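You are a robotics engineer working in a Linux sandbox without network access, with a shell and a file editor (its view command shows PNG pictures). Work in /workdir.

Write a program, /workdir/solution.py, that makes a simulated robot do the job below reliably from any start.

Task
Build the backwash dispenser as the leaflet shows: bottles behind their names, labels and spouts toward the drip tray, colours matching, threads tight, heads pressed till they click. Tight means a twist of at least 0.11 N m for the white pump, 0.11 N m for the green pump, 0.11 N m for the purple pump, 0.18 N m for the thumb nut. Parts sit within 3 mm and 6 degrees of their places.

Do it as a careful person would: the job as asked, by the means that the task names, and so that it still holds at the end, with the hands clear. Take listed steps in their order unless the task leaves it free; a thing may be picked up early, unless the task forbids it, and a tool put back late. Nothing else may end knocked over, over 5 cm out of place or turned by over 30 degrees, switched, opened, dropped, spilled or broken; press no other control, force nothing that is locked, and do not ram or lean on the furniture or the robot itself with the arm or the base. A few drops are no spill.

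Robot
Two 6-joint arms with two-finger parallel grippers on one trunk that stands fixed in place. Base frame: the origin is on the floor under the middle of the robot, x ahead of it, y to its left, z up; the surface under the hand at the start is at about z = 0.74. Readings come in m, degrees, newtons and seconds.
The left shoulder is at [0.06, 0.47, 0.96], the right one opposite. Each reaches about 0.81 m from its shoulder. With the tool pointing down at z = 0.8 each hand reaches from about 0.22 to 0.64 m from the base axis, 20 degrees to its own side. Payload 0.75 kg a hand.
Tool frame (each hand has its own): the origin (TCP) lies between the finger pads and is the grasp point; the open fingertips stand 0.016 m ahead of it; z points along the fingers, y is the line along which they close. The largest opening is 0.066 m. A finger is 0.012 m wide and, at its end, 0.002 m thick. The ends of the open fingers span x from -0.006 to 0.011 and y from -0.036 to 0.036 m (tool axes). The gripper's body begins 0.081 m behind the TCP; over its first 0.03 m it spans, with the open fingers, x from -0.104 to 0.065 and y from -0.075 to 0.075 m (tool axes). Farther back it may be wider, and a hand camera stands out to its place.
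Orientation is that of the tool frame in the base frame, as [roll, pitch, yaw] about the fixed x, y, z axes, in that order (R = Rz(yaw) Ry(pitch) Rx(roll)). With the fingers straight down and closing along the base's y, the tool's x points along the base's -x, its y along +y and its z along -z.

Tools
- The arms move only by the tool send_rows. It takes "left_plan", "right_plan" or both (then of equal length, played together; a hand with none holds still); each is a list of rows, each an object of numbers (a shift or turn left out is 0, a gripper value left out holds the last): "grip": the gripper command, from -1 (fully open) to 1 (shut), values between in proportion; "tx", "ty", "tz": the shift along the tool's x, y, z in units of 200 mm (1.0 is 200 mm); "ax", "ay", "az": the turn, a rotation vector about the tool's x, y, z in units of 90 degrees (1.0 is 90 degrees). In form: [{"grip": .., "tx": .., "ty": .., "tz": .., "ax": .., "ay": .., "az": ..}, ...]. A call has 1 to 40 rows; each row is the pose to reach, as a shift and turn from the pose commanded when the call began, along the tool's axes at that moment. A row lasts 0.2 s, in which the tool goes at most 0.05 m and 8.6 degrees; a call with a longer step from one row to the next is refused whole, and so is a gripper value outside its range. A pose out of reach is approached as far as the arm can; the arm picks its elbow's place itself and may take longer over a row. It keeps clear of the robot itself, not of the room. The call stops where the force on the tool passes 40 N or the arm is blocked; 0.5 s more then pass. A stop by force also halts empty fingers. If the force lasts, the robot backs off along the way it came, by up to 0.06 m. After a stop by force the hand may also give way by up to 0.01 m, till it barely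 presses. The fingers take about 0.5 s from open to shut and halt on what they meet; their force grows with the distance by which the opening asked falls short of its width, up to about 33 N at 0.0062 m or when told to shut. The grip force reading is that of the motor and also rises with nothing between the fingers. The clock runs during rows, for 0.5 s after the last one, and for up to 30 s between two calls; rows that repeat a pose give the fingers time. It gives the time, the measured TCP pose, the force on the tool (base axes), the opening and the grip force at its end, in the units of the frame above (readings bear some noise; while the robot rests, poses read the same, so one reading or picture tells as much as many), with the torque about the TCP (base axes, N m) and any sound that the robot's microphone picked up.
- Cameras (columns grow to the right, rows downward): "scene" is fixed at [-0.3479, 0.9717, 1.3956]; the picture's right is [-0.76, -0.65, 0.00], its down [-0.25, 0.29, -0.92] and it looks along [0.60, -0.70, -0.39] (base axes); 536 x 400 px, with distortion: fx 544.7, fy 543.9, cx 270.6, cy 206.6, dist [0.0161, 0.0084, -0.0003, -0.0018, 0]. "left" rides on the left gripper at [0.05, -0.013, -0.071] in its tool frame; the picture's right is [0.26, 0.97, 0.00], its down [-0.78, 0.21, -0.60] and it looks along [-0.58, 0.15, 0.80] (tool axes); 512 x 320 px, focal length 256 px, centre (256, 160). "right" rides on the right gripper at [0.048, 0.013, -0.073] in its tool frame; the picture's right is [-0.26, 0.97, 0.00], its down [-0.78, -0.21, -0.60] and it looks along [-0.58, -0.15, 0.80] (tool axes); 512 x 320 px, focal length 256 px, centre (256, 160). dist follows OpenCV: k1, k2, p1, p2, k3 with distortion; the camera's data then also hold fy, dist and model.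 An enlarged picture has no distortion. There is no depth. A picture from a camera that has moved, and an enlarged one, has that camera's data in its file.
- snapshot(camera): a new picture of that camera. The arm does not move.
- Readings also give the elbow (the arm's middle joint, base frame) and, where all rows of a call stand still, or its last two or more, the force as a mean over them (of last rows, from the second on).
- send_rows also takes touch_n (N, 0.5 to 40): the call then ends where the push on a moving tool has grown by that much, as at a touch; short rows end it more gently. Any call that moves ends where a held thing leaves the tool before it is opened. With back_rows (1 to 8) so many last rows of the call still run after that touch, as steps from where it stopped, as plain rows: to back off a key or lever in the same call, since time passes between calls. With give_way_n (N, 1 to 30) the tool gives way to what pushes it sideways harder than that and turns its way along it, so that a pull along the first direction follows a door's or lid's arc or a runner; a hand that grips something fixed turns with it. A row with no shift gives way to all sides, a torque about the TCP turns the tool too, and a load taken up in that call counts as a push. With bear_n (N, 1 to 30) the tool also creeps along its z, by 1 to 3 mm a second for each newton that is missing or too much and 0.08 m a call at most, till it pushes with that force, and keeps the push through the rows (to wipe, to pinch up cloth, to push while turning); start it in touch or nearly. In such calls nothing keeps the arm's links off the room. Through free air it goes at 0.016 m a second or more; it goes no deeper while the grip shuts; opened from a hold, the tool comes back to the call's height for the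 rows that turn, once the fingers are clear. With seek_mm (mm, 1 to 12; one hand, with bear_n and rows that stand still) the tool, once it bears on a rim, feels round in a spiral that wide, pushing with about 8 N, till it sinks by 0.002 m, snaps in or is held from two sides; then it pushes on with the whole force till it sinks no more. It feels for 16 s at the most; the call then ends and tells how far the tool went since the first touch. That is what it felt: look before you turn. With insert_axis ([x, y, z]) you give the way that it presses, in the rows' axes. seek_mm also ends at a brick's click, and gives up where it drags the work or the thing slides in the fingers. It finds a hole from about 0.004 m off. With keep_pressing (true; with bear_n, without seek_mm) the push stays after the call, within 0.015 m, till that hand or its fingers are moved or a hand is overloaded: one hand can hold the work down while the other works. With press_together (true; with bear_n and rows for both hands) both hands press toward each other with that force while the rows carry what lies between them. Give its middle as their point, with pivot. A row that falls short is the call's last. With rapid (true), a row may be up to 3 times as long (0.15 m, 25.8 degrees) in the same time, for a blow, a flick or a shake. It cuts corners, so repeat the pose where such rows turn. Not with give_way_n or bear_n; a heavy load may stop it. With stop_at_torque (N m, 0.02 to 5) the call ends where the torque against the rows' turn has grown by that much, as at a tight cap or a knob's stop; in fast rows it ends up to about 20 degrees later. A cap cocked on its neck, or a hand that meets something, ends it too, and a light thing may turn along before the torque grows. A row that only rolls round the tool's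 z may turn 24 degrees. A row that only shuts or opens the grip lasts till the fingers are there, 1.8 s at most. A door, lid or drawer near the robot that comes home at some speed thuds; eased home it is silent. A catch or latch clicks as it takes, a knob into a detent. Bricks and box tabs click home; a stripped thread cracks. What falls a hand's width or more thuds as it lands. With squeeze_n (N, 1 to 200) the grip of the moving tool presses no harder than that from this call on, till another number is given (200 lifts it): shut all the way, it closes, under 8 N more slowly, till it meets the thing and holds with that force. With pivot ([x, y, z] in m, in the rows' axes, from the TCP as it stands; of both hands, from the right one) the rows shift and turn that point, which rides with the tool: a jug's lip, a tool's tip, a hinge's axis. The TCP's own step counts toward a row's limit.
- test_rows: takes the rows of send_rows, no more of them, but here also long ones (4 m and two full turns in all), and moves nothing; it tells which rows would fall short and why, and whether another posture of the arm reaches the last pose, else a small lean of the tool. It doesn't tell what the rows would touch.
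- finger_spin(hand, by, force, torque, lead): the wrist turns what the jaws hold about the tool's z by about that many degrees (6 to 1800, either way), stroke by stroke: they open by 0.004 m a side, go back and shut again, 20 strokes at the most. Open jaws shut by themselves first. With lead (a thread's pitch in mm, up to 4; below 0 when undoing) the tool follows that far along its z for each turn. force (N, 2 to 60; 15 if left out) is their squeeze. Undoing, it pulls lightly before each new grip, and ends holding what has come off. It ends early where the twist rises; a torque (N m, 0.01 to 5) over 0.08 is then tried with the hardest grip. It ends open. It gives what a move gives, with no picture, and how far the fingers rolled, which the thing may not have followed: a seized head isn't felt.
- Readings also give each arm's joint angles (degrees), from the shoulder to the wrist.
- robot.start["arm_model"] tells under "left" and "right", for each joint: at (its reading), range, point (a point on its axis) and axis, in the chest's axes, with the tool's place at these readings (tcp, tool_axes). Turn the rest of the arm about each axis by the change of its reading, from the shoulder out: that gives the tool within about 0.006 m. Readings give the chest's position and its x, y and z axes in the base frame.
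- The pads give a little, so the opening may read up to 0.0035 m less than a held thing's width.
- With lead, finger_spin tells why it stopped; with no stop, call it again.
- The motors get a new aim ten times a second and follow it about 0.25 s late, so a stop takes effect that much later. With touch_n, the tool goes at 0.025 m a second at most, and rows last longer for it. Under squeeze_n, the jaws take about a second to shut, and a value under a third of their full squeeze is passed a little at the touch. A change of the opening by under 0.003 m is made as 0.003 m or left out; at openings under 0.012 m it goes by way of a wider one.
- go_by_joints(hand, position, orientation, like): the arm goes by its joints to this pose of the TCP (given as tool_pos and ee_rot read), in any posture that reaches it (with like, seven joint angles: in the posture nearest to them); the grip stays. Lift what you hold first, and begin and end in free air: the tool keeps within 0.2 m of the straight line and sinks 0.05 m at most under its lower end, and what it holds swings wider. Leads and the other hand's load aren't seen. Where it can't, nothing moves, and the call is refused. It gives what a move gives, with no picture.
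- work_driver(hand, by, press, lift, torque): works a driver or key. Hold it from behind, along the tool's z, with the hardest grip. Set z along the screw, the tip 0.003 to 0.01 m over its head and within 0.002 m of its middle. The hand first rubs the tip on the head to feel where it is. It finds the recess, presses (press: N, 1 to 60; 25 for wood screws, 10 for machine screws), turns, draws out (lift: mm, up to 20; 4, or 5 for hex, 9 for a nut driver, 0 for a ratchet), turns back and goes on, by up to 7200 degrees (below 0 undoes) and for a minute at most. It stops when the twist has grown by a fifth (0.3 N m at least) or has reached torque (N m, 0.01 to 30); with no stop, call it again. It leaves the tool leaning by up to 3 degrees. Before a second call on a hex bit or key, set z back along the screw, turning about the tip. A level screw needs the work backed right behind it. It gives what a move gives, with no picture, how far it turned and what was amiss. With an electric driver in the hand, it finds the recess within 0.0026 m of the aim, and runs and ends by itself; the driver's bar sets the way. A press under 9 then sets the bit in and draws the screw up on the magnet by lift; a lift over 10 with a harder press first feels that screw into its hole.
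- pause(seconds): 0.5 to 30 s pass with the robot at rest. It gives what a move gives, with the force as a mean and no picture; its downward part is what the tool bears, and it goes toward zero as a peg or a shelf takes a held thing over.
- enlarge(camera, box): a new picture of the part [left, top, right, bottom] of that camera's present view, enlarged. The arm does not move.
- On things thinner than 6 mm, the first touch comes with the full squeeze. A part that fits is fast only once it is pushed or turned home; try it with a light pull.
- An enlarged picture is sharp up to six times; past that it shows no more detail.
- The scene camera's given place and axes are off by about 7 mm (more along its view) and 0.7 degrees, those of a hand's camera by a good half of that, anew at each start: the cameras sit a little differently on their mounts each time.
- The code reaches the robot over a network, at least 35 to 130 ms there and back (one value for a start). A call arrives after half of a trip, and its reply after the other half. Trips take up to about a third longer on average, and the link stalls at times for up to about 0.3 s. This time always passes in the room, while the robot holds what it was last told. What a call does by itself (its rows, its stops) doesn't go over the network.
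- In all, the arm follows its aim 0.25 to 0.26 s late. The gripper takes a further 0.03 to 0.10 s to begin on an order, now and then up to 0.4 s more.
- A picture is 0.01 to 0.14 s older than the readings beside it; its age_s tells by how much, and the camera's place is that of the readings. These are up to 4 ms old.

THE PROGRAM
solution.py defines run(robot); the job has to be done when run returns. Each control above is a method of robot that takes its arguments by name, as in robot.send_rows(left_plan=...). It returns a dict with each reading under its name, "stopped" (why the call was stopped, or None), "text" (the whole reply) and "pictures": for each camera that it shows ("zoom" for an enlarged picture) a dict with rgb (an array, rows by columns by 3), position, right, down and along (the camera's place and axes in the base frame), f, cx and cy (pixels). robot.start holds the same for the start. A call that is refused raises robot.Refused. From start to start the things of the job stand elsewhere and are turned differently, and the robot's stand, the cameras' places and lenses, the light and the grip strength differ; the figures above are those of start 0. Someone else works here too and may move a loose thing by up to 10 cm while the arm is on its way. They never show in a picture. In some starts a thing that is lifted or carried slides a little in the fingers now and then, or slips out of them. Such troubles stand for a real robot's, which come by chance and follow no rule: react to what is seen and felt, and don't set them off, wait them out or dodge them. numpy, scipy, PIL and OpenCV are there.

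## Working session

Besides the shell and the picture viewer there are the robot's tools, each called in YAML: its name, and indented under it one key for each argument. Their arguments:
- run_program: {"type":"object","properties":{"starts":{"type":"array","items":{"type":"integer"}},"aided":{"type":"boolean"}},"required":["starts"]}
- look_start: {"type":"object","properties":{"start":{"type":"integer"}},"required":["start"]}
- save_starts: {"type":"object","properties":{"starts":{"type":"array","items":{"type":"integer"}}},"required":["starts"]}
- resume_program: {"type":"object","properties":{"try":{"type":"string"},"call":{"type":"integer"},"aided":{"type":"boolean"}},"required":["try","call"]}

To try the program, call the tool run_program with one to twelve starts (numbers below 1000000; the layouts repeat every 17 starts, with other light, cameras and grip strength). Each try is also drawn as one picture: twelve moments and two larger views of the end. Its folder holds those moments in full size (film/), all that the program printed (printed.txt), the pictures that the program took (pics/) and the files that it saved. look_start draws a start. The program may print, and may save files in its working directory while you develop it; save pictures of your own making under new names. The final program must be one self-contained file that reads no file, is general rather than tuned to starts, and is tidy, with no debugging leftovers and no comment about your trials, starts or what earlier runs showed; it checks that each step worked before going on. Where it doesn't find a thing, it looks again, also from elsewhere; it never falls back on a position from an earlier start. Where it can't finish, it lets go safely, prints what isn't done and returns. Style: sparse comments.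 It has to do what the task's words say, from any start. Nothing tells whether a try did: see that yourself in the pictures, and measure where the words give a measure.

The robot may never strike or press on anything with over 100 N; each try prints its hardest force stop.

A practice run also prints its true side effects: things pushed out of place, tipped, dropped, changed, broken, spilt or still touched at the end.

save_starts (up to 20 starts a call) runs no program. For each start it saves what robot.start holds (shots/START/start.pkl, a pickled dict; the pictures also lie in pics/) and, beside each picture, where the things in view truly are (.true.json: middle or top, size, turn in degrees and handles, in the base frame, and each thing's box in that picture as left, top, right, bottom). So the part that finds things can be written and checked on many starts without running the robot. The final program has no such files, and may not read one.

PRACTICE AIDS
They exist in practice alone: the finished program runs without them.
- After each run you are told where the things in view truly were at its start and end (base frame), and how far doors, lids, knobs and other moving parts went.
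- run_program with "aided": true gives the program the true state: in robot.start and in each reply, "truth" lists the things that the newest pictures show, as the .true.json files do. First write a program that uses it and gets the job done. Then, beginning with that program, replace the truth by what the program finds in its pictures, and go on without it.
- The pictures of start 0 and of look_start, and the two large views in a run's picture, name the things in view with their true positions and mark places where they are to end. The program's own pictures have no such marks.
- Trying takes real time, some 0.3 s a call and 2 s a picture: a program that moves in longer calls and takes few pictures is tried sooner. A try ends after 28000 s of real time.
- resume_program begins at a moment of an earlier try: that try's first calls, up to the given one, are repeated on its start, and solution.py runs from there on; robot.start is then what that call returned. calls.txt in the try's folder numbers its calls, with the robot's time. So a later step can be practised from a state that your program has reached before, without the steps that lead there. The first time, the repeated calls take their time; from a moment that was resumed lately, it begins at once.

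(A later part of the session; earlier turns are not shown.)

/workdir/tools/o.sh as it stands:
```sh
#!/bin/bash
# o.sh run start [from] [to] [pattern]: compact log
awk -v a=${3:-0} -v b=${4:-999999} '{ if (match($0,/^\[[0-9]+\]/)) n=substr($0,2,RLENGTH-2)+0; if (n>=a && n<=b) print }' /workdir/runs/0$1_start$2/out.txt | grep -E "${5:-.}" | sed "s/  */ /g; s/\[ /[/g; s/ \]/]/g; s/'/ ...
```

run_program:
  starts: [173,174,175,176,177,178,179,180,181,182]
  aided: true

```text
start 173: the program ran to its end; ended at 2049 s after 1345 calls; force stops 0; side effects: none; picture: runs/044_start173/film.png
truly, at the start (base frame, m): shampoo refill bottle middle [0.472, 0.313, 0.802], turned -81.0 degrees; conditioner refill bottle middle [0.392, 0.344, 0.802], turned 121.0 degrees; toner refill bottle middle [0.409, 0.141, 0.802], turned -81.0 degrees; locking bar middle [0.576, 0.284, 0.758], turned -97.0 degrees; drip tray middle [0.391, -0.148, 0.749], turned -92.0 degrees; drip grid middle [0.285, -0.088, 0.755], turned 85.0 degrees; white pump middle [0.601, -0.5, 0.752], turned 1.0 degrees; white pump head middle [0.342, -0.294, 0.749], turned -98.0 degrees; green pump middle [0.339, -0.456, 0.752], turned -64.0 degrees; green pump head middle [0.465, -0.398, 0.749], turned -89.0 degrees; purple pump middle [0.276, -0.436, 0.755], turned 69.0 degrees; purple pump head middle [0.459, -0.288, 0.749], turned 60.0 degrees; thumb nut middle [0.269, -0.384, 0.748], turned -100.0 degrees; thumb nut middle [0.528, -0.492, 0.748], turned 112.0 degrees; dispenser stand middle [0.529, -0.031, 0.804], turned -93.0 degrees; pump holder middle [0.57, -0.333, 0.796], turned -93.0 degrees
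truly, at the end (base frame, m): shampoo refill bottle middle [0.569, 0.038, 0.814], turned -94.0 degrees; conditioner refill bottle middle [0.566, -0.032, 0.814], turned -94.0 degrees; toner refill bottle middle [0.562, -0.102, 0.814], turned -95.0 degrees; locking bar middle [0.566, -0.031, 0.852], turned -92.0 degrees; drip tray middle [0.505, -0.029, 0.761], turned -93.0 degrees; drip grid middle [0.505, -0.028, 0.771], turned 87.0 degrees; white pump middle [0.569, 0.038, 0.833], turned -165.0 degrees; white pump head middle [0.552, 0.038, 0.901], turned -93.0 degrees; green pump middle [0.566, -0.032, 0.833], turned -123.0 degrees; green pump head middle [0.549, -0.031, 0.901], turned -93.0 degrees; purple pump middle [0.562, -0.102, 0.833], turned -171.0 degrees; purple pump head middle [0.545, -0.101, 0.901], turned -93.0 degrees; thumb nut middle [0.559, -0.16, 0.864], turned 171.0 degrees; thumb nut middle [0.572, 0.095, 0.864], turned 115.0 degrees; pump holder middle [0.57, -0.333, 0.796], turned -93.0 degrees

start 174: the program ran to its end; ended at 2209 s after 1421 calls; force stops 0; side effects: none; picture: runs/044_start174/film.png
truly, at the start (base frame, m): shampoo refill bottle middle [0.488, 0.295, 0.802], turned -72.0 degrees; conditioner refill bottle middle [0.532, 0.426, 0.802], turned -13.0 degrees; toner refill bottle middle [0.492, 0.195, 0.802], turned -66.0 degrees; locking bar middle [0.621, 0.284, 0.758], turned -110.0 degrees; drip tray middle [0.356, -0.161, 0.749], turned -101.0 degrees; drip grid middle [0.384, 0.208, 0.755], turned -103.0 degrees; white pump middle [0.338, -0.335, 0.755], turned -57.0 degrees; white pump head middle [0.452, -0.354, 0.749], turned -101.0 degrees; green pump middle [0.613, -0.471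, 0.752], turned 11.0 degrees; green pump head middle [0.428, -0.425, 0.749], turned -120.0 degrees; purple pump middle [0.648, -0.263, 0.755], turned -31.0 degrees; purple pump head middle [0.445, -0.246, 0.749], turned -105.0 degrees; thumb nut middle [0.685, -0.387, 0.748], turned -142.0 degrees; thumb nut middle [0.355, -0.508, 0.748], turned 88.0 degrees; dispenser stand middle [0.53, -0.026, 0.804], turned -96.0 degrees; pump holder middle [0.546, -0.321, 0.796], turned -101.0 degrees
truly, at the end (base frame, m): shampoo refill bottle middle [0.574, 0.04, 0.814], turned -97.0 degrees; conditioner refill bottle middle [0.566, -0.029, 0.814], turned -97.0 degrees; toner refill bottle middle [0.558, -0.099, 0.814], turned -97.0 degrees; locking bar middle [0.566, -0.028, 0.852], turned -96.0 degrees; drip tray middle [0.506, -0.022, 0.761], turned -96.0 degrees; drip grid middle [0.506, -0.022, 0.771], turned -97.0 degrees; white pump middle [0.574, 0.04, 0.833], turned -168.0 degrees; white pump head middle [0.557, 0.042, 0.901], turned -97.0 degrees; green pump middle [0.566, -0.029, 0.833], turned -87.0 degrees; green pump head middle [0.549, -0.028, 0.901], turned -96.0 degrees; purple pump middle [0.558, -0.099, 0.833], turned 23.0 degrees; purple pump head middle [0.542, -0.097, 0.902], turned -95.0 degrees; thumb nut middle [0.58, 0.098, 0.864], turned -170.0 degrees; thumb nut middle [0.551, -0.157, 0.864], turned 146.0 degrees; pump holder middle [0.544, -0.323, 0.796], turned -103.0 degrees

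start 175: the program ran to its end; ended at 2148 s after 1401 calls; force stops 0; side effects: none; picture: runs/044_start175/film.png
truly, at the start (base frame, m): shampoo refill bottle middle [0.489, 0.361, 0.802], turned -104.0 degrees; conditioner refill bottle middle [0.412, 0.49, 0.802], turned -46.0 degrees; toner refill bottle middle [0.504, 0.281, 0.802], turned -77.0 degrees; locking bar middle [0.627, 0.368, 0.758], turned -90.0 degrees; drip tray middle [0.339, -0.11, 0.749], turned -80.0 degrees; drip grid middle [0.346, 0.184, 0.755], turned -99.0 degrees; white pump middle [0.656, -0.515, 0.755], turned -65.0 degrees; white pump head middle [0.414, -0.29, 0.749], turned -56.0 degrees; green pump middle [0.645, 0.09, 0.755], turned 112.0 degrees; green pump head middle [0.485, -0.429, 0.749], turned 4.0 degrees; purple pump middle [0.408, -0.001, 0.755], turned 93.0 degrees; purple pump head middle [0.553, -0.152, 0.749], turned -85.0 degrees; thumb nut middle [0.42, -0.209, 0.748], turned -56.0 degrees; thumb nut middle [0.364, -0.398, 0.748], turned 87.0 degrees; pump holder middle [0.627, -0.303, 0.796], turned -83.0 degrees; dispenser stand middle [0.537, 0.038, 0.804], turned -88.0 degrees
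truly, at the end (base frame, m): shampoo refill bottle middle [0.551, 0.109, 0.814], turned -89.0 degrees; conditioner refill bottle middle [0.555, 0.039, 0.814], turned -89.0 degrees; toner refill bottle middle [0.559, -0.031, 0.814], turned -88.0 degrees; locking bar middle [0.555, 0.038, 0.852], turned -87.0 degrees; drip tray middle [0.495, 0.035, 0.761], turned -87.0 degrees; drip grid middle [0.495, 0.035, 0.771], turned -87.0 degrees; white pump middle [0.551, 0.109, 0.833], turned 160.0 degrees; white pump head middle [0.535, 0.108, 0.901], turned -87.0 degrees; green pump middle [0.555, 0.039, 0.833], turned 112.0 degrees; green pump head middle [0.538, 0.038, 0.901], turned -87.0 degrees; purple pump middle [0.559, -0.031, 0.833], turned -167.0 degrees; purple pump head middle [0.542, -0.032, 0.901], turned -86.0 degrees; thumb nut middle [0.561, -0.089, 0.864], turned -51.0 degrees; thumb nut middle [0.549, 0.167, 0.864], turned 72.0 degrees

start 176: the program ran to its end; ended at 2092 s after 1168 calls; force stops 0; side effects: none; picture: runs/044_start176/film.png
truly, at the start (base frame, m): shampoo refill bottle middle [0.397, 0.31, 0.802], turned -16.0 degrees; conditioner refill bottle middle [0.382, 0.476, 0.802], turned -67.0 degrees; toner refill bottle middle [0.386, 0.165, 0.802], turned -58.0 degrees; locking bar middle [0.523, 0.305, 0.758], turned -93.0 degrees; drip tray middle [0.302, -0.173, 0.749], turned -93.0 degrees; drip grid middle [0.277, 0.076, 0.755], turned 101.0 degrees; white pump middle [0.704, -0.206, 0.752], turned 103.0 degrees; white pump head middle [0.412, -0.359, 0.749], turned -86.0 degrees; green pump middle [0.533, -0.29, 0.759], turned 87.0 degrees; green pump head middle [0.409, -0.41, 0.749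], turned -90.0 degrees; purple pump middle [0.331, -0.396, 0.755], turned 116.0 degrees; purple pump head middle [0.386, -0.288, 0.749], turned -25.0 degrees; thumb nut middle [0.284, -0.423, 0.748], turned 30.0 degrees; thumb nut middle [0.368, -0.081, 0.748], turned 38.0 degrees; dispenser stand middle [0.484, -0.035, 0.804], turned -89.0 degrees; pump holder middle [0.497, -0.334, 0.796], turned -89.0 degrees
truly, at the end (base frame, m): shampoo refill bottle middle [0.598, 0.04, 0.774], turned -87.0 degrees; conditioner refill bottle middle [0.521, -0.034, 0.814], turned -89.0 degrees; toner refill bottle middle [0.522, -0.105, 0.814], turned -89.0 degrees; locking bar middle [0.477, -0.066, 0.78], turned -89.0 degrees; drip tray middle [0.458, -0.036, 0.761], turned -89.0 degrees; drip grid middle [0.457, -0.037, 0.771], turned 91.0 degrees; white pump middle [0.704, -0.206, 0.752], turned 103.0 degrees; white pump head middle [0.412, -0.359, 0.749], turned -86.0 degrees; green pump middle [0.533, -0.29, 0.759], turned 87.0 degrees; green pump head middle [0.409, -0.41, 0.749], turned -90.0 degrees; purple pump middle [0.331, -0.396, 0.755], turned 116.0 degrees; purple pump head middle [0.386, -0.288, 0.749], turned -25.0 degrees; thumb nut middle [0.284, -0.423, 0.748], turned 30.0 degrees; thumb nut middle [0.368, -0.081, 0.748], turned 38.0 degrees; pump holder middle [0.497, -0.334, 0.796], turned -89.0 degrees; bar rest middle [0.522, 0.305, 0.747], turned -93.0 degrees

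start 177: the program ran to its end; ended at 2179 s after 1415 calls; force stops 0; side effects: none; picture: runs/044_start177/film.png
truly, at the start (base frame, m): shampoo refill bottle middle [0.472, 0.359, 0.802], turned -94.0 degrees; conditioner refill bottle middle [0.458, 0.473, 0.802], turned 22.0 degrees; toner refill bottle middle [0.5, 0.222, 0.802], turned 165.0 degrees; locking bar middle [0.594, 0.351, 0.758], turned -91.0 degrees; drip tray middle [0.351, -0.156, 0.749], turned -72.0 degrees; drip grid middle [0.358, 0.304, 0.755], turned -101.0 degrees; white pump middle [0.292, -0.336, 0.755], turned 98.0 degrees; white pump head middle [0.372, -0.308, 0.749], turned -72.0 degrees; green pump middle [0.294, -0.016, 0.751], turned -40.0 degrees; green pump head middle [0.406, -0.491, 0.749], turned 61.0 degrees; purple pump middle [0.695, -0.298, 0.752], turned -53.0 degrees; purple pump head middle [0.473, -0.268, 0.749], turned -26.0 degrees; thumb nut middle [0.375, -0.017, 0.748], turned 152.0 degrees; thumb nut middle [0.446, -0.412, 0.748], turned -159.0 degrees; pump holder middle [0.598, -0.318, 0.796], turned -90.0 degrees; dispenser stand middle [0.532, 0.004, 0.804], turned -91.0 degrees
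truly, at the end (base frame, m): shampoo refill bottle middle [0.527, 0.078, 0.814], turned -86.0 degrees; conditioner refill bottle middle [0.533, 0.009, 0.814], turned -86.0 degrees; toner refill bottle middle [0.539, -0.061, 0.814], turned -86.0 degrees; locking bar middle [0.533, 0.009, 0.852], turned -85.0 degrees; drip tray middle [0.473, 0.002, 0.761], turned -85.0 degrees; drip grid middle [0.474, 0.001, 0.771], turned 95.0 degrees; white pump middle [0.527, 0.078, 0.833], turned -150.0 degrees; white pump head middle [0.51, 0.077, 0.901], turned -85.0 degrees; green pump middle [0.533, 0.009, 0.833], turned -106.0 degrees; green pump head middle [0.517, 0.007, 0.901], turned -85.0 degrees; purple pump middle [0.539, -0.061, 0.833], turned 144.0 degrees; purple pump head middle [0.523, -0.063, 0.901], turned -85.0 degrees; thumb nut middle [0.521, 0.136, 0.864], turned 140.0 degrees; thumb nut middle [0.545, -0.119, 0.864], turned 177.0 degrees

start 178: the program ran to its end; ended at 2506 s after 1622 calls; force stops 0; side effects: none; picture: runs/044_start178/film.png
truly, at the start (base frame, m): shampoo refill bottle middle [0.452, 0.376, 0.802], turned -66.0 degrees; conditioner refill bottle middle [0.421, 0.538, 0.802], turned 76.0 degrees; toner refill bottle middle [0.447, 0.287, 0.802], turned -64.0 degrees; locking bar middle [0.539, 0.395, 0.758], turned -78.0 degrees; drip tray middle [0.405, -0.057, 0.749], turned -61.0 degrees; drip grid middle [0.326, 0.384, 0.755], turned -65.0 degrees; white pump middle [0.422, -0.133, 0.762], turned -151.0 degrees; white pump head middle [0.553, -0.261, 0.749], turned -81.0 degrees; green pump middle [0.497, -0.377, 0.752], turned 156.0 degrees; green pump head middle [0.507, -0.326, 0.749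], turned -83.0 degrees; purple pump middle [0.679, -0.058, 0.752], turned 52.0 degrees; purple pump head middle [0.464, -0.201, 0.749], turned -82.0 degrees; thumb nut middle [0.38, -0.293, 0.748], turned -72.0 degrees; thumb nut middle [0.437, -0.267, 0.748], turned 29.0 degrees; dispenser stand middle [0.545, 0.077, 0.804], turned -84.0 degrees; bar rest middle [0.539, 0.395, 0.747], turned -78.0 degrees
truly, at the end (base frame, m): shampoo refill bottle middle [0.573, 0.15, 0.814], turned -85.0 degrees; conditioner refill bottle middle [0.581, 0.08, 0.814], turned -85.0 degrees; toner refill bottle middle [0.588, 0.011, 0.814], turned -86.0 degrees; locking bar middle [0.581, 0.08, 0.852], turned -84.0 degrees; drip tray middle [0.52, 0.075, 0.761], turned -84.0 degrees; drip grid middle [0.521, 0.075, 0.771], turned 97.0 degrees; white pump middle [0.573, 0.15, 0.833], turned -176.0 degrees; white pump head middle [0.557, 0.148, 0.901], turned -84.0 degrees; green pump middle [0.581, 0.08, 0.833], turned 166.0 degrees; green pump head middle [0.564, 0.079, 0.901], turned -84.0 degrees; purple pump middle [0.588, 0.011, 0.833], turned -165.0 degrees; purple pump head middle [0.572, 0.009, 0.901], turned -85.0 degrees; thumb nut middle [0.595, -0.047, 0.864], turned -32.0 degrees; thumb nut middle [0.567, 0.208, 0.864], turned 29.0 degrees; bar rest middle [0.539, 0.395, 0.747], turned -78.0 degrees

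start 179: the program ran to its end; ended at 2312 s after 1444 calls; force stops 0; side effects: none; picture: runs/044_start179/film.png
truly, at the start (base frame, m): shampoo refill bottle middle [0.483, 0.363, 0.802], turned -84.0 degrees; conditioner refill bottle middle [0.483, 0.546, 0.802], turned -23.0 degrees; toner refill bottle middle [0.48, 0.273, 0.802], turned -72.0 degrees; locking bar middle [0.614, 0.373, 0.758], turned -92.0 degrees; drip tray middle [0.367, -0.073, 0.749], turned -92.0 degrees; drip grid middle [0.377, 0.164, 0.755], turned -104.0 degrees; white pump middle [0.412, -0.337, 0.755], turned 114.0 degrees; white pump head middle [0.475, -0.251, 0.749], turned -77.0 degrees; green pump middle [0.294, -0.184, 0.749], turned -144.0 degrees; green pump head middle [0.475, -0.337, 0.749], turned 168.0 degrees; purple pump middle [0.63, -0.149, 0.759], turned 85.0 degrees; purple pump head middle [0.507, -0.153, 0.749], turned 84.0 degrees; thumb nut middle [0.372, -0.38, 0.748], turned 178.0 degrees; thumb nut middle [0.314, -0.406, 0.748], turned 28.0 degrees; dispenser stand middle [0.546, 0.051, 0.804], turned -92.0 degrees
truly, at the end (base frame, m): shampoo refill bottle middle [0.543, 0.124, 0.814], turned -87.0 degrees; conditioner refill bottle middle [0.547, 0.054, 0.814], turned -88.0 degrees; toner refill bottle middle [0.552, -0.016, 0.814], turned -87.0 degrees; locking bar middle [0.546, 0.054, 0.852], turned -86.0 degrees; drip tray middle [0.485, 0.05, 0.761], turned -86.0 degrees; drip grid middle [0.485, 0.05, 0.771], turned -86.0 degrees; white pump middle [0.543, 0.124, 0.833], turned -170.0 degrees; white pump head middle [0.526, 0.123, 0.902], turned -86.0 degrees; green pump middle [0.547, 0.054, 0.833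], turned -128.0 degrees; green pump head middle [0.531, 0.052, 0.901], turned -86.0 degrees; purple pump middle [0.552, -0.016, 0.833], turned -165.0 degrees; purple pump head middle [0.535, -0.017, 0.901], turned -86.0 degrees; thumb nut middle [0.555, -0.074, 0.864], turned -139.0 degrees; thumb nut middle [0.539, 0.182, 0.864], turned 33.0 degrees

start 180: the program ran to its end; ended at 2338 s after 1521 calls; force stops 0; side effects: none; picture: runs/044_start180/film.png
truly, at the start (base frame, m): shampoo refill bottle middle [0.442, 0.318, 0.802], turned -94.0 degrees; conditioner refill bottle middle [0.351, 0.458, 0.802], turned -113.0 degrees; toner refill bottle middle [0.456, 0.237, 0.802], turned -107.0 degrees; locking bar middle [0.579, 0.402, 0.758], turned -98.0 degrees; drip tray middle [0.376, -0.091, 0.749], turned -88.0 degrees; drip grid middle [0.347, 0.221, 0.755], turned -97.0 degrees; white pump middle [0.418, -0.053, 0.76], turned -30.0 degrees; white pump head middle [0.518, -0.235, 0.749], turned -94.0 degrees; green pump middle [0.308, -0.247, 0.755], turned 94.0 degrees; green pump head middle [0.507, -0.338, 0.749], turned 18.0 degrees; purple pump middle [0.708, -0.241, 0.752], turned -57.0 degrees; purple pump head middle [0.494, -0.148, 0.749], turned -93.0 degrees; thumb nut middle [0.43, -0.435, 0.748], turned 90.0 degrees; thumb nut middle [0.429, -0.322, 0.748], turned 100.0 degrees; pump holder middle [0.619, -0.24, 0.796], turned -81.0 degrees; dispenser stand middle [0.545, 0.046, 0.804], turned -88.0 degrees
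truly, at the end (base frame, m): shampoo refill bottle middle [0.578, 0.117, 0.814], turned -89.0 degrees; conditioner refill bottle middle [0.581, 0.047, 0.814], turned -89.0 degrees; toner refill bottle middle [0.583, -0.023, 0.814], turned -90.0 degrees; locking bar middle [0.581, 0.047, 0.852], turned 92.0 degrees; drip tray middle [0.52, 0.045, 0.761], turned -88.0 degrees; drip grid middle [0.52, 0.045, 0.771], turned -88.0 degrees; white pump middle [0.578, 0.117, 0.833], turned -170.0 degrees; white pump head middle [0.562, 0.116, 0.901], turned -88.0 degrees; green pump middle [0.581, 0.047, 0.833], turned -149.0 degrees; green pump head middle [0.564, 0.046, 0.901], turned -88.0 degrees; purple pump middle [0.583, -0.023, 0.833], turned 132.0 degrees; purple pump head middle [0.567, -0.024, 0.901], turned -88.0 degrees; thumb nut middle [0.585, -0.081, 0.864], turned 137.0 degrees; thumb nut middle [0.576, 0.175, 0.864], turned 89.0 degrees

start 181: the program ran to its end; ended at 2374 s after 1585 calls; force stops 0; side effects: none; picture: runs/044_start181/film.png
truly, at the start (base frame, m): shampoo refill bottle middle [0.462, 0.26, 0.802], turned -79.0 degrees; conditioner refill bottle middle [0.384, 0.343, 0.802], turned 122.0 degrees; toner refill bottle middle [0.509, 0.144, 0.802], turned 150.0 degrees; locking bar middle [0.6, 0.298, 0.758], turned -84.0 degrees; drip tray middle [0.427, -0.162, 0.749], turned -76.0 degrees; drip grid middle [0.386, 0.142, 0.755], turned 84.0 degrees; white pump middle [0.748, -0.466, 0.752], turned -116.0 degrees; white pump head middle [0.454, -0.32, 0.749], turned -85.0 degrees; green pump middle [0.348, -0.365, 0.749], turned 137.0 degrees; green pump head middle [0.533, -0.414, 0.749],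 turned 79.0 degrees; purple pump middle [0.407, -0.483, 0.759], turned 141.0 degrees; purple pump head middle [0.56, -0.334, 0.749], turned 165.0 degrees; thumb nut middle [0.435, -0.491, 0.748], turned 36.0 degrees; thumb nut middle [0.35, -0.178, 0.748], turned -112.0 degrees; dispenser stand middle [0.572, -0.075, 0.804], turned -87.0 degrees; pump holder middle [0.669, -0.405, 0.796], turned -86.0 degrees
truly, at the end (base frame, m): shampoo refill bottle middle [0.557, 0.011, 0.814], turned -75.0 degrees; conditioner refill bottle middle [0.576, -0.058, 0.814], turned -74.0 degrees; toner refill bottle middle [0.596, -0.125, 0.814], turned -75.0 degrees; locking bar middle [0.577, -0.057, 0.852], turned -74.0 degrees; drip tray middle [0.518, -0.074, 0.761], turned -74.0 degrees; drip grid middle [0.518, -0.075, 0.771], turned 106.0 degrees; white pump middle [0.557, 0.011, 0.833], turned -165.0 degrees; white pump head middle [0.541, 0.006, 0.901], turned -74.0 degrees; green pump middle [0.576, -0.058, 0.833], turned -155.0 degrees; green pump head middle [0.56, -0.062, 0.901], turned -75.0 degrees; purple pump middle [0.596, -0.125, 0.833], turned -118.0 degrees; purple pump head middle [0.58, -0.129, 0.901], turned -74.0 degrees; thumb nut middle [0.541, 0.066, 0.864], turned 48.0 degrees; thumb nut middle [0.611, -0.18, 0.864], turned -179.0 degrees

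start 182: the program ran to its end; ended at 2387 s after 1549 calls; force stops 0; side effects: none; picture: runs/044_start182/film.png
truly, at the start (base frame, m): shampoo refill bottle middle [0.462, 0.378, 0.802], turned -104.0 degrees; conditioner refill bottle middle [0.516, 0.477, 0.802], turned -122.0 degrees; toner refill bottle middle [0.551, 0.308, 0.802], turned 114.0 degrees; locking bar middle [0.644, 0.402, 0.758], turned -78.0 degrees; drip tray middle [0.429, -0.061, 0.749], turned -68.0 degrees; drip grid middle [0.428, 0.167, 0.755], turned -86.0 degrees; white pump middle [0.381, -0.292, 0.756], turned 6.0 degrees; white pump head middle [0.582, -0.215, 0.749], turned -78.0 degrees; green pump middle [0.408, -0.354, 0.752], turned 37.0 degrees; green pump head middle [0.567, -0.336, 0.749], turned 78.0 degrees; purple pump middle [0.748, -0.24, 0.755], turned 124.0 degrees; purple pump head middle [0.553, -0.123, 0.749], turned -128.0 degrees; thumb nut middle [0.431, -0.204, 0.748], turned 116.0 degrees; thumb nut middle [0.628, -0.262, 0.748], turned 75.0 degrees; dispenser stand middle [0.582, 0.085, 0.804], turned -85.0 degrees
truly, at the end (base frame, m): shampoo refill bottle middle [0.577, 0.153, 0.814], turned -87.0 degrees; conditioner refill bottle middle [0.582, 0.083, 0.814], turned -87.0 degrees; toner refill bottle middle [0.587, 0.013, 0.814], turned -87.0 degrees; locking bar middle [0.582, 0.082, 0.852], turned -86.0 degrees; drip tray middle [0.522, 0.079, 0.761], turned -86.0 degrees; drip grid middle [0.523, 0.079, 0.771], turned -86.0 degrees; white pump middle [0.577, 0.153, 0.833], turned -167.0 degrees; white pump head middle [0.56, 0.151, 0.901], turned -86.0 degrees; green pump middle [0.582, 0.083, 0.833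], turned 174.0 degrees; green pump head middle [0.566, 0.081, 0.901], turned -85.0 degrees; purple pump middle [0.587, 0.013, 0.833], turned -169.0 degrees; purple pump head middle [0.571, 0.012, 0.901], turned -85.0 degrees; thumb nut middle [0.572, 0.211, 0.864], turned 103.0 degrees; thumb nut middle [0.592, -0.045, 0.864], turned 23.0 degrees
```

```bash
cd /workdir && ls runs | tail -15 && wc -l src/*.py
```

```text
041_start170
041_start171
041_start172
042_start165
042_start168
044_start173
044_start174
044_start175
044_start176
044_start177
044_start178
044_start179
044_start180
044_start181
044_start182
   135 src/a_math.py
   167 src/b_shape.py
   101 src/base0.py
   185 src/c_models.py
   304 src/d_fit.py
   314 src/e_arm.py
   339 src/f_plan.py
   170 src/g_world.py
   320 src/h_find.py
   233 src/i_hands.py
   259 src/j_clear.py
   227 src/k_fit.py
   165 src/l_job.py
  2919 total
```

```bash
cd /workdir && W=170 tools/o.sh 44 176 0 9999 "PRINT| < |Error|end:|left the tool|thud|force" | tail -80
```

```text
[386] * send_rows stopped in row 2 (left hand): the held thing left the tool; the commanded pose is now the None
[386] PRINT Trouble: the bar slipped out.
[386] send < follow < travel < go < carry < bring < install < attempt
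[519] PRINT Trouble: cannot find: [bar].
[519] survey < regain < fetch < bring < install < attempt
[657] PRINT Trouble: cannot find: [bar].
[657] survey < regain < fetch < bring < install < attempt
[785] PRINT Trouble: cannot find: [bar].
[785] survey < regain < fetch < bring < install < attempt
[911] PRINT Trouble: cannot find: [bar].
[911] survey < regain < fetch < bring < install < attempt
[1033] PRINT Trouble: cannot find: [bar].
[1033] survey < regain < fetch < bring < install < attempt
[1165] PRINT Trouble: cannot find: [bar].
[1165] survey < regain < fetch < bring < install < attempt
[1165] PRINT Not done: fitting the bar, and the steps after it.
[1168] end: real 1995 s, cpu 612 s, clock 2092.4
```

```bash
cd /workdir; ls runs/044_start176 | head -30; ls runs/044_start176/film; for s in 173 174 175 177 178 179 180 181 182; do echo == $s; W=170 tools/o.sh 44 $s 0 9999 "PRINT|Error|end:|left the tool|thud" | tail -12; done
```

```text
calls.txt
film
film.png
log.pkl
out.txt
p00005w.pkl
p00007w.pkl
p00009w.pkl
p00011w.pkl
p00012z.pkl
p00014w.pkl
p00015z.pkl
p00017w.pkl
p00019w.pkl
p00021w.pkl
p00026w.pkl
p00028w.pkl
p00030w.pkl
p00032w.pkl
p00034w.pkl
p00036w.pkl
p00037z.pkl
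p00039w.pkl
p00041w.pkl
p00043w.pkl
p00044z.pkl
p00045z.pkl
p00046z.pkl
p00047z.pkl
p00048z.pkl
00_0s.png
01_64s.png
02_124s.png
03_203s.png
04_323s.png
05_513s.png
06_708s.png
07_930s.png
08_1156s.png
09_1422s.png
10_1758s.png
11_2092s.png
== 173
[1345] end: real 2580 s, cpu 195 s, clock 2048.8
== 174
[1421] end: real 2721 s, cpu 194 s, clock 2208.7
== 175
[1401] end: real 2639 s, cpu 168 s, clock 2147.7
== 177
[1415] end: real 2718 s, cpu 160 s, clock 2179.2
== 178
[1588] PRINT Trouble: the white head is off its place.
[1622] end: real 2997 s, cpu 189 s, clock 2505.9
== 179
[1444] end: real 2779 s, cpu 191 s, clock 2311.8
== 180
[403] * send_rows stopped in row 7 (left hand): the held thing left the tool; the commanded pose is now the None
[403] PRINT Trouble: the bar slipped out.
[1521] end: real 2788 s, cpu 173 s, clock 2338.3
== 181
[1329] PRINT Trouble: the green head does not sit right.
[1585] end: real 2887 s, cpu 221 s, clock 2374.2
== 182
[814] * send_rows stopped in row 10 (right hand): the held thing left the tool; the commanded pose is now th None
[1549] end: real 2943 s, cpu 208 s, clock 2387.3
```

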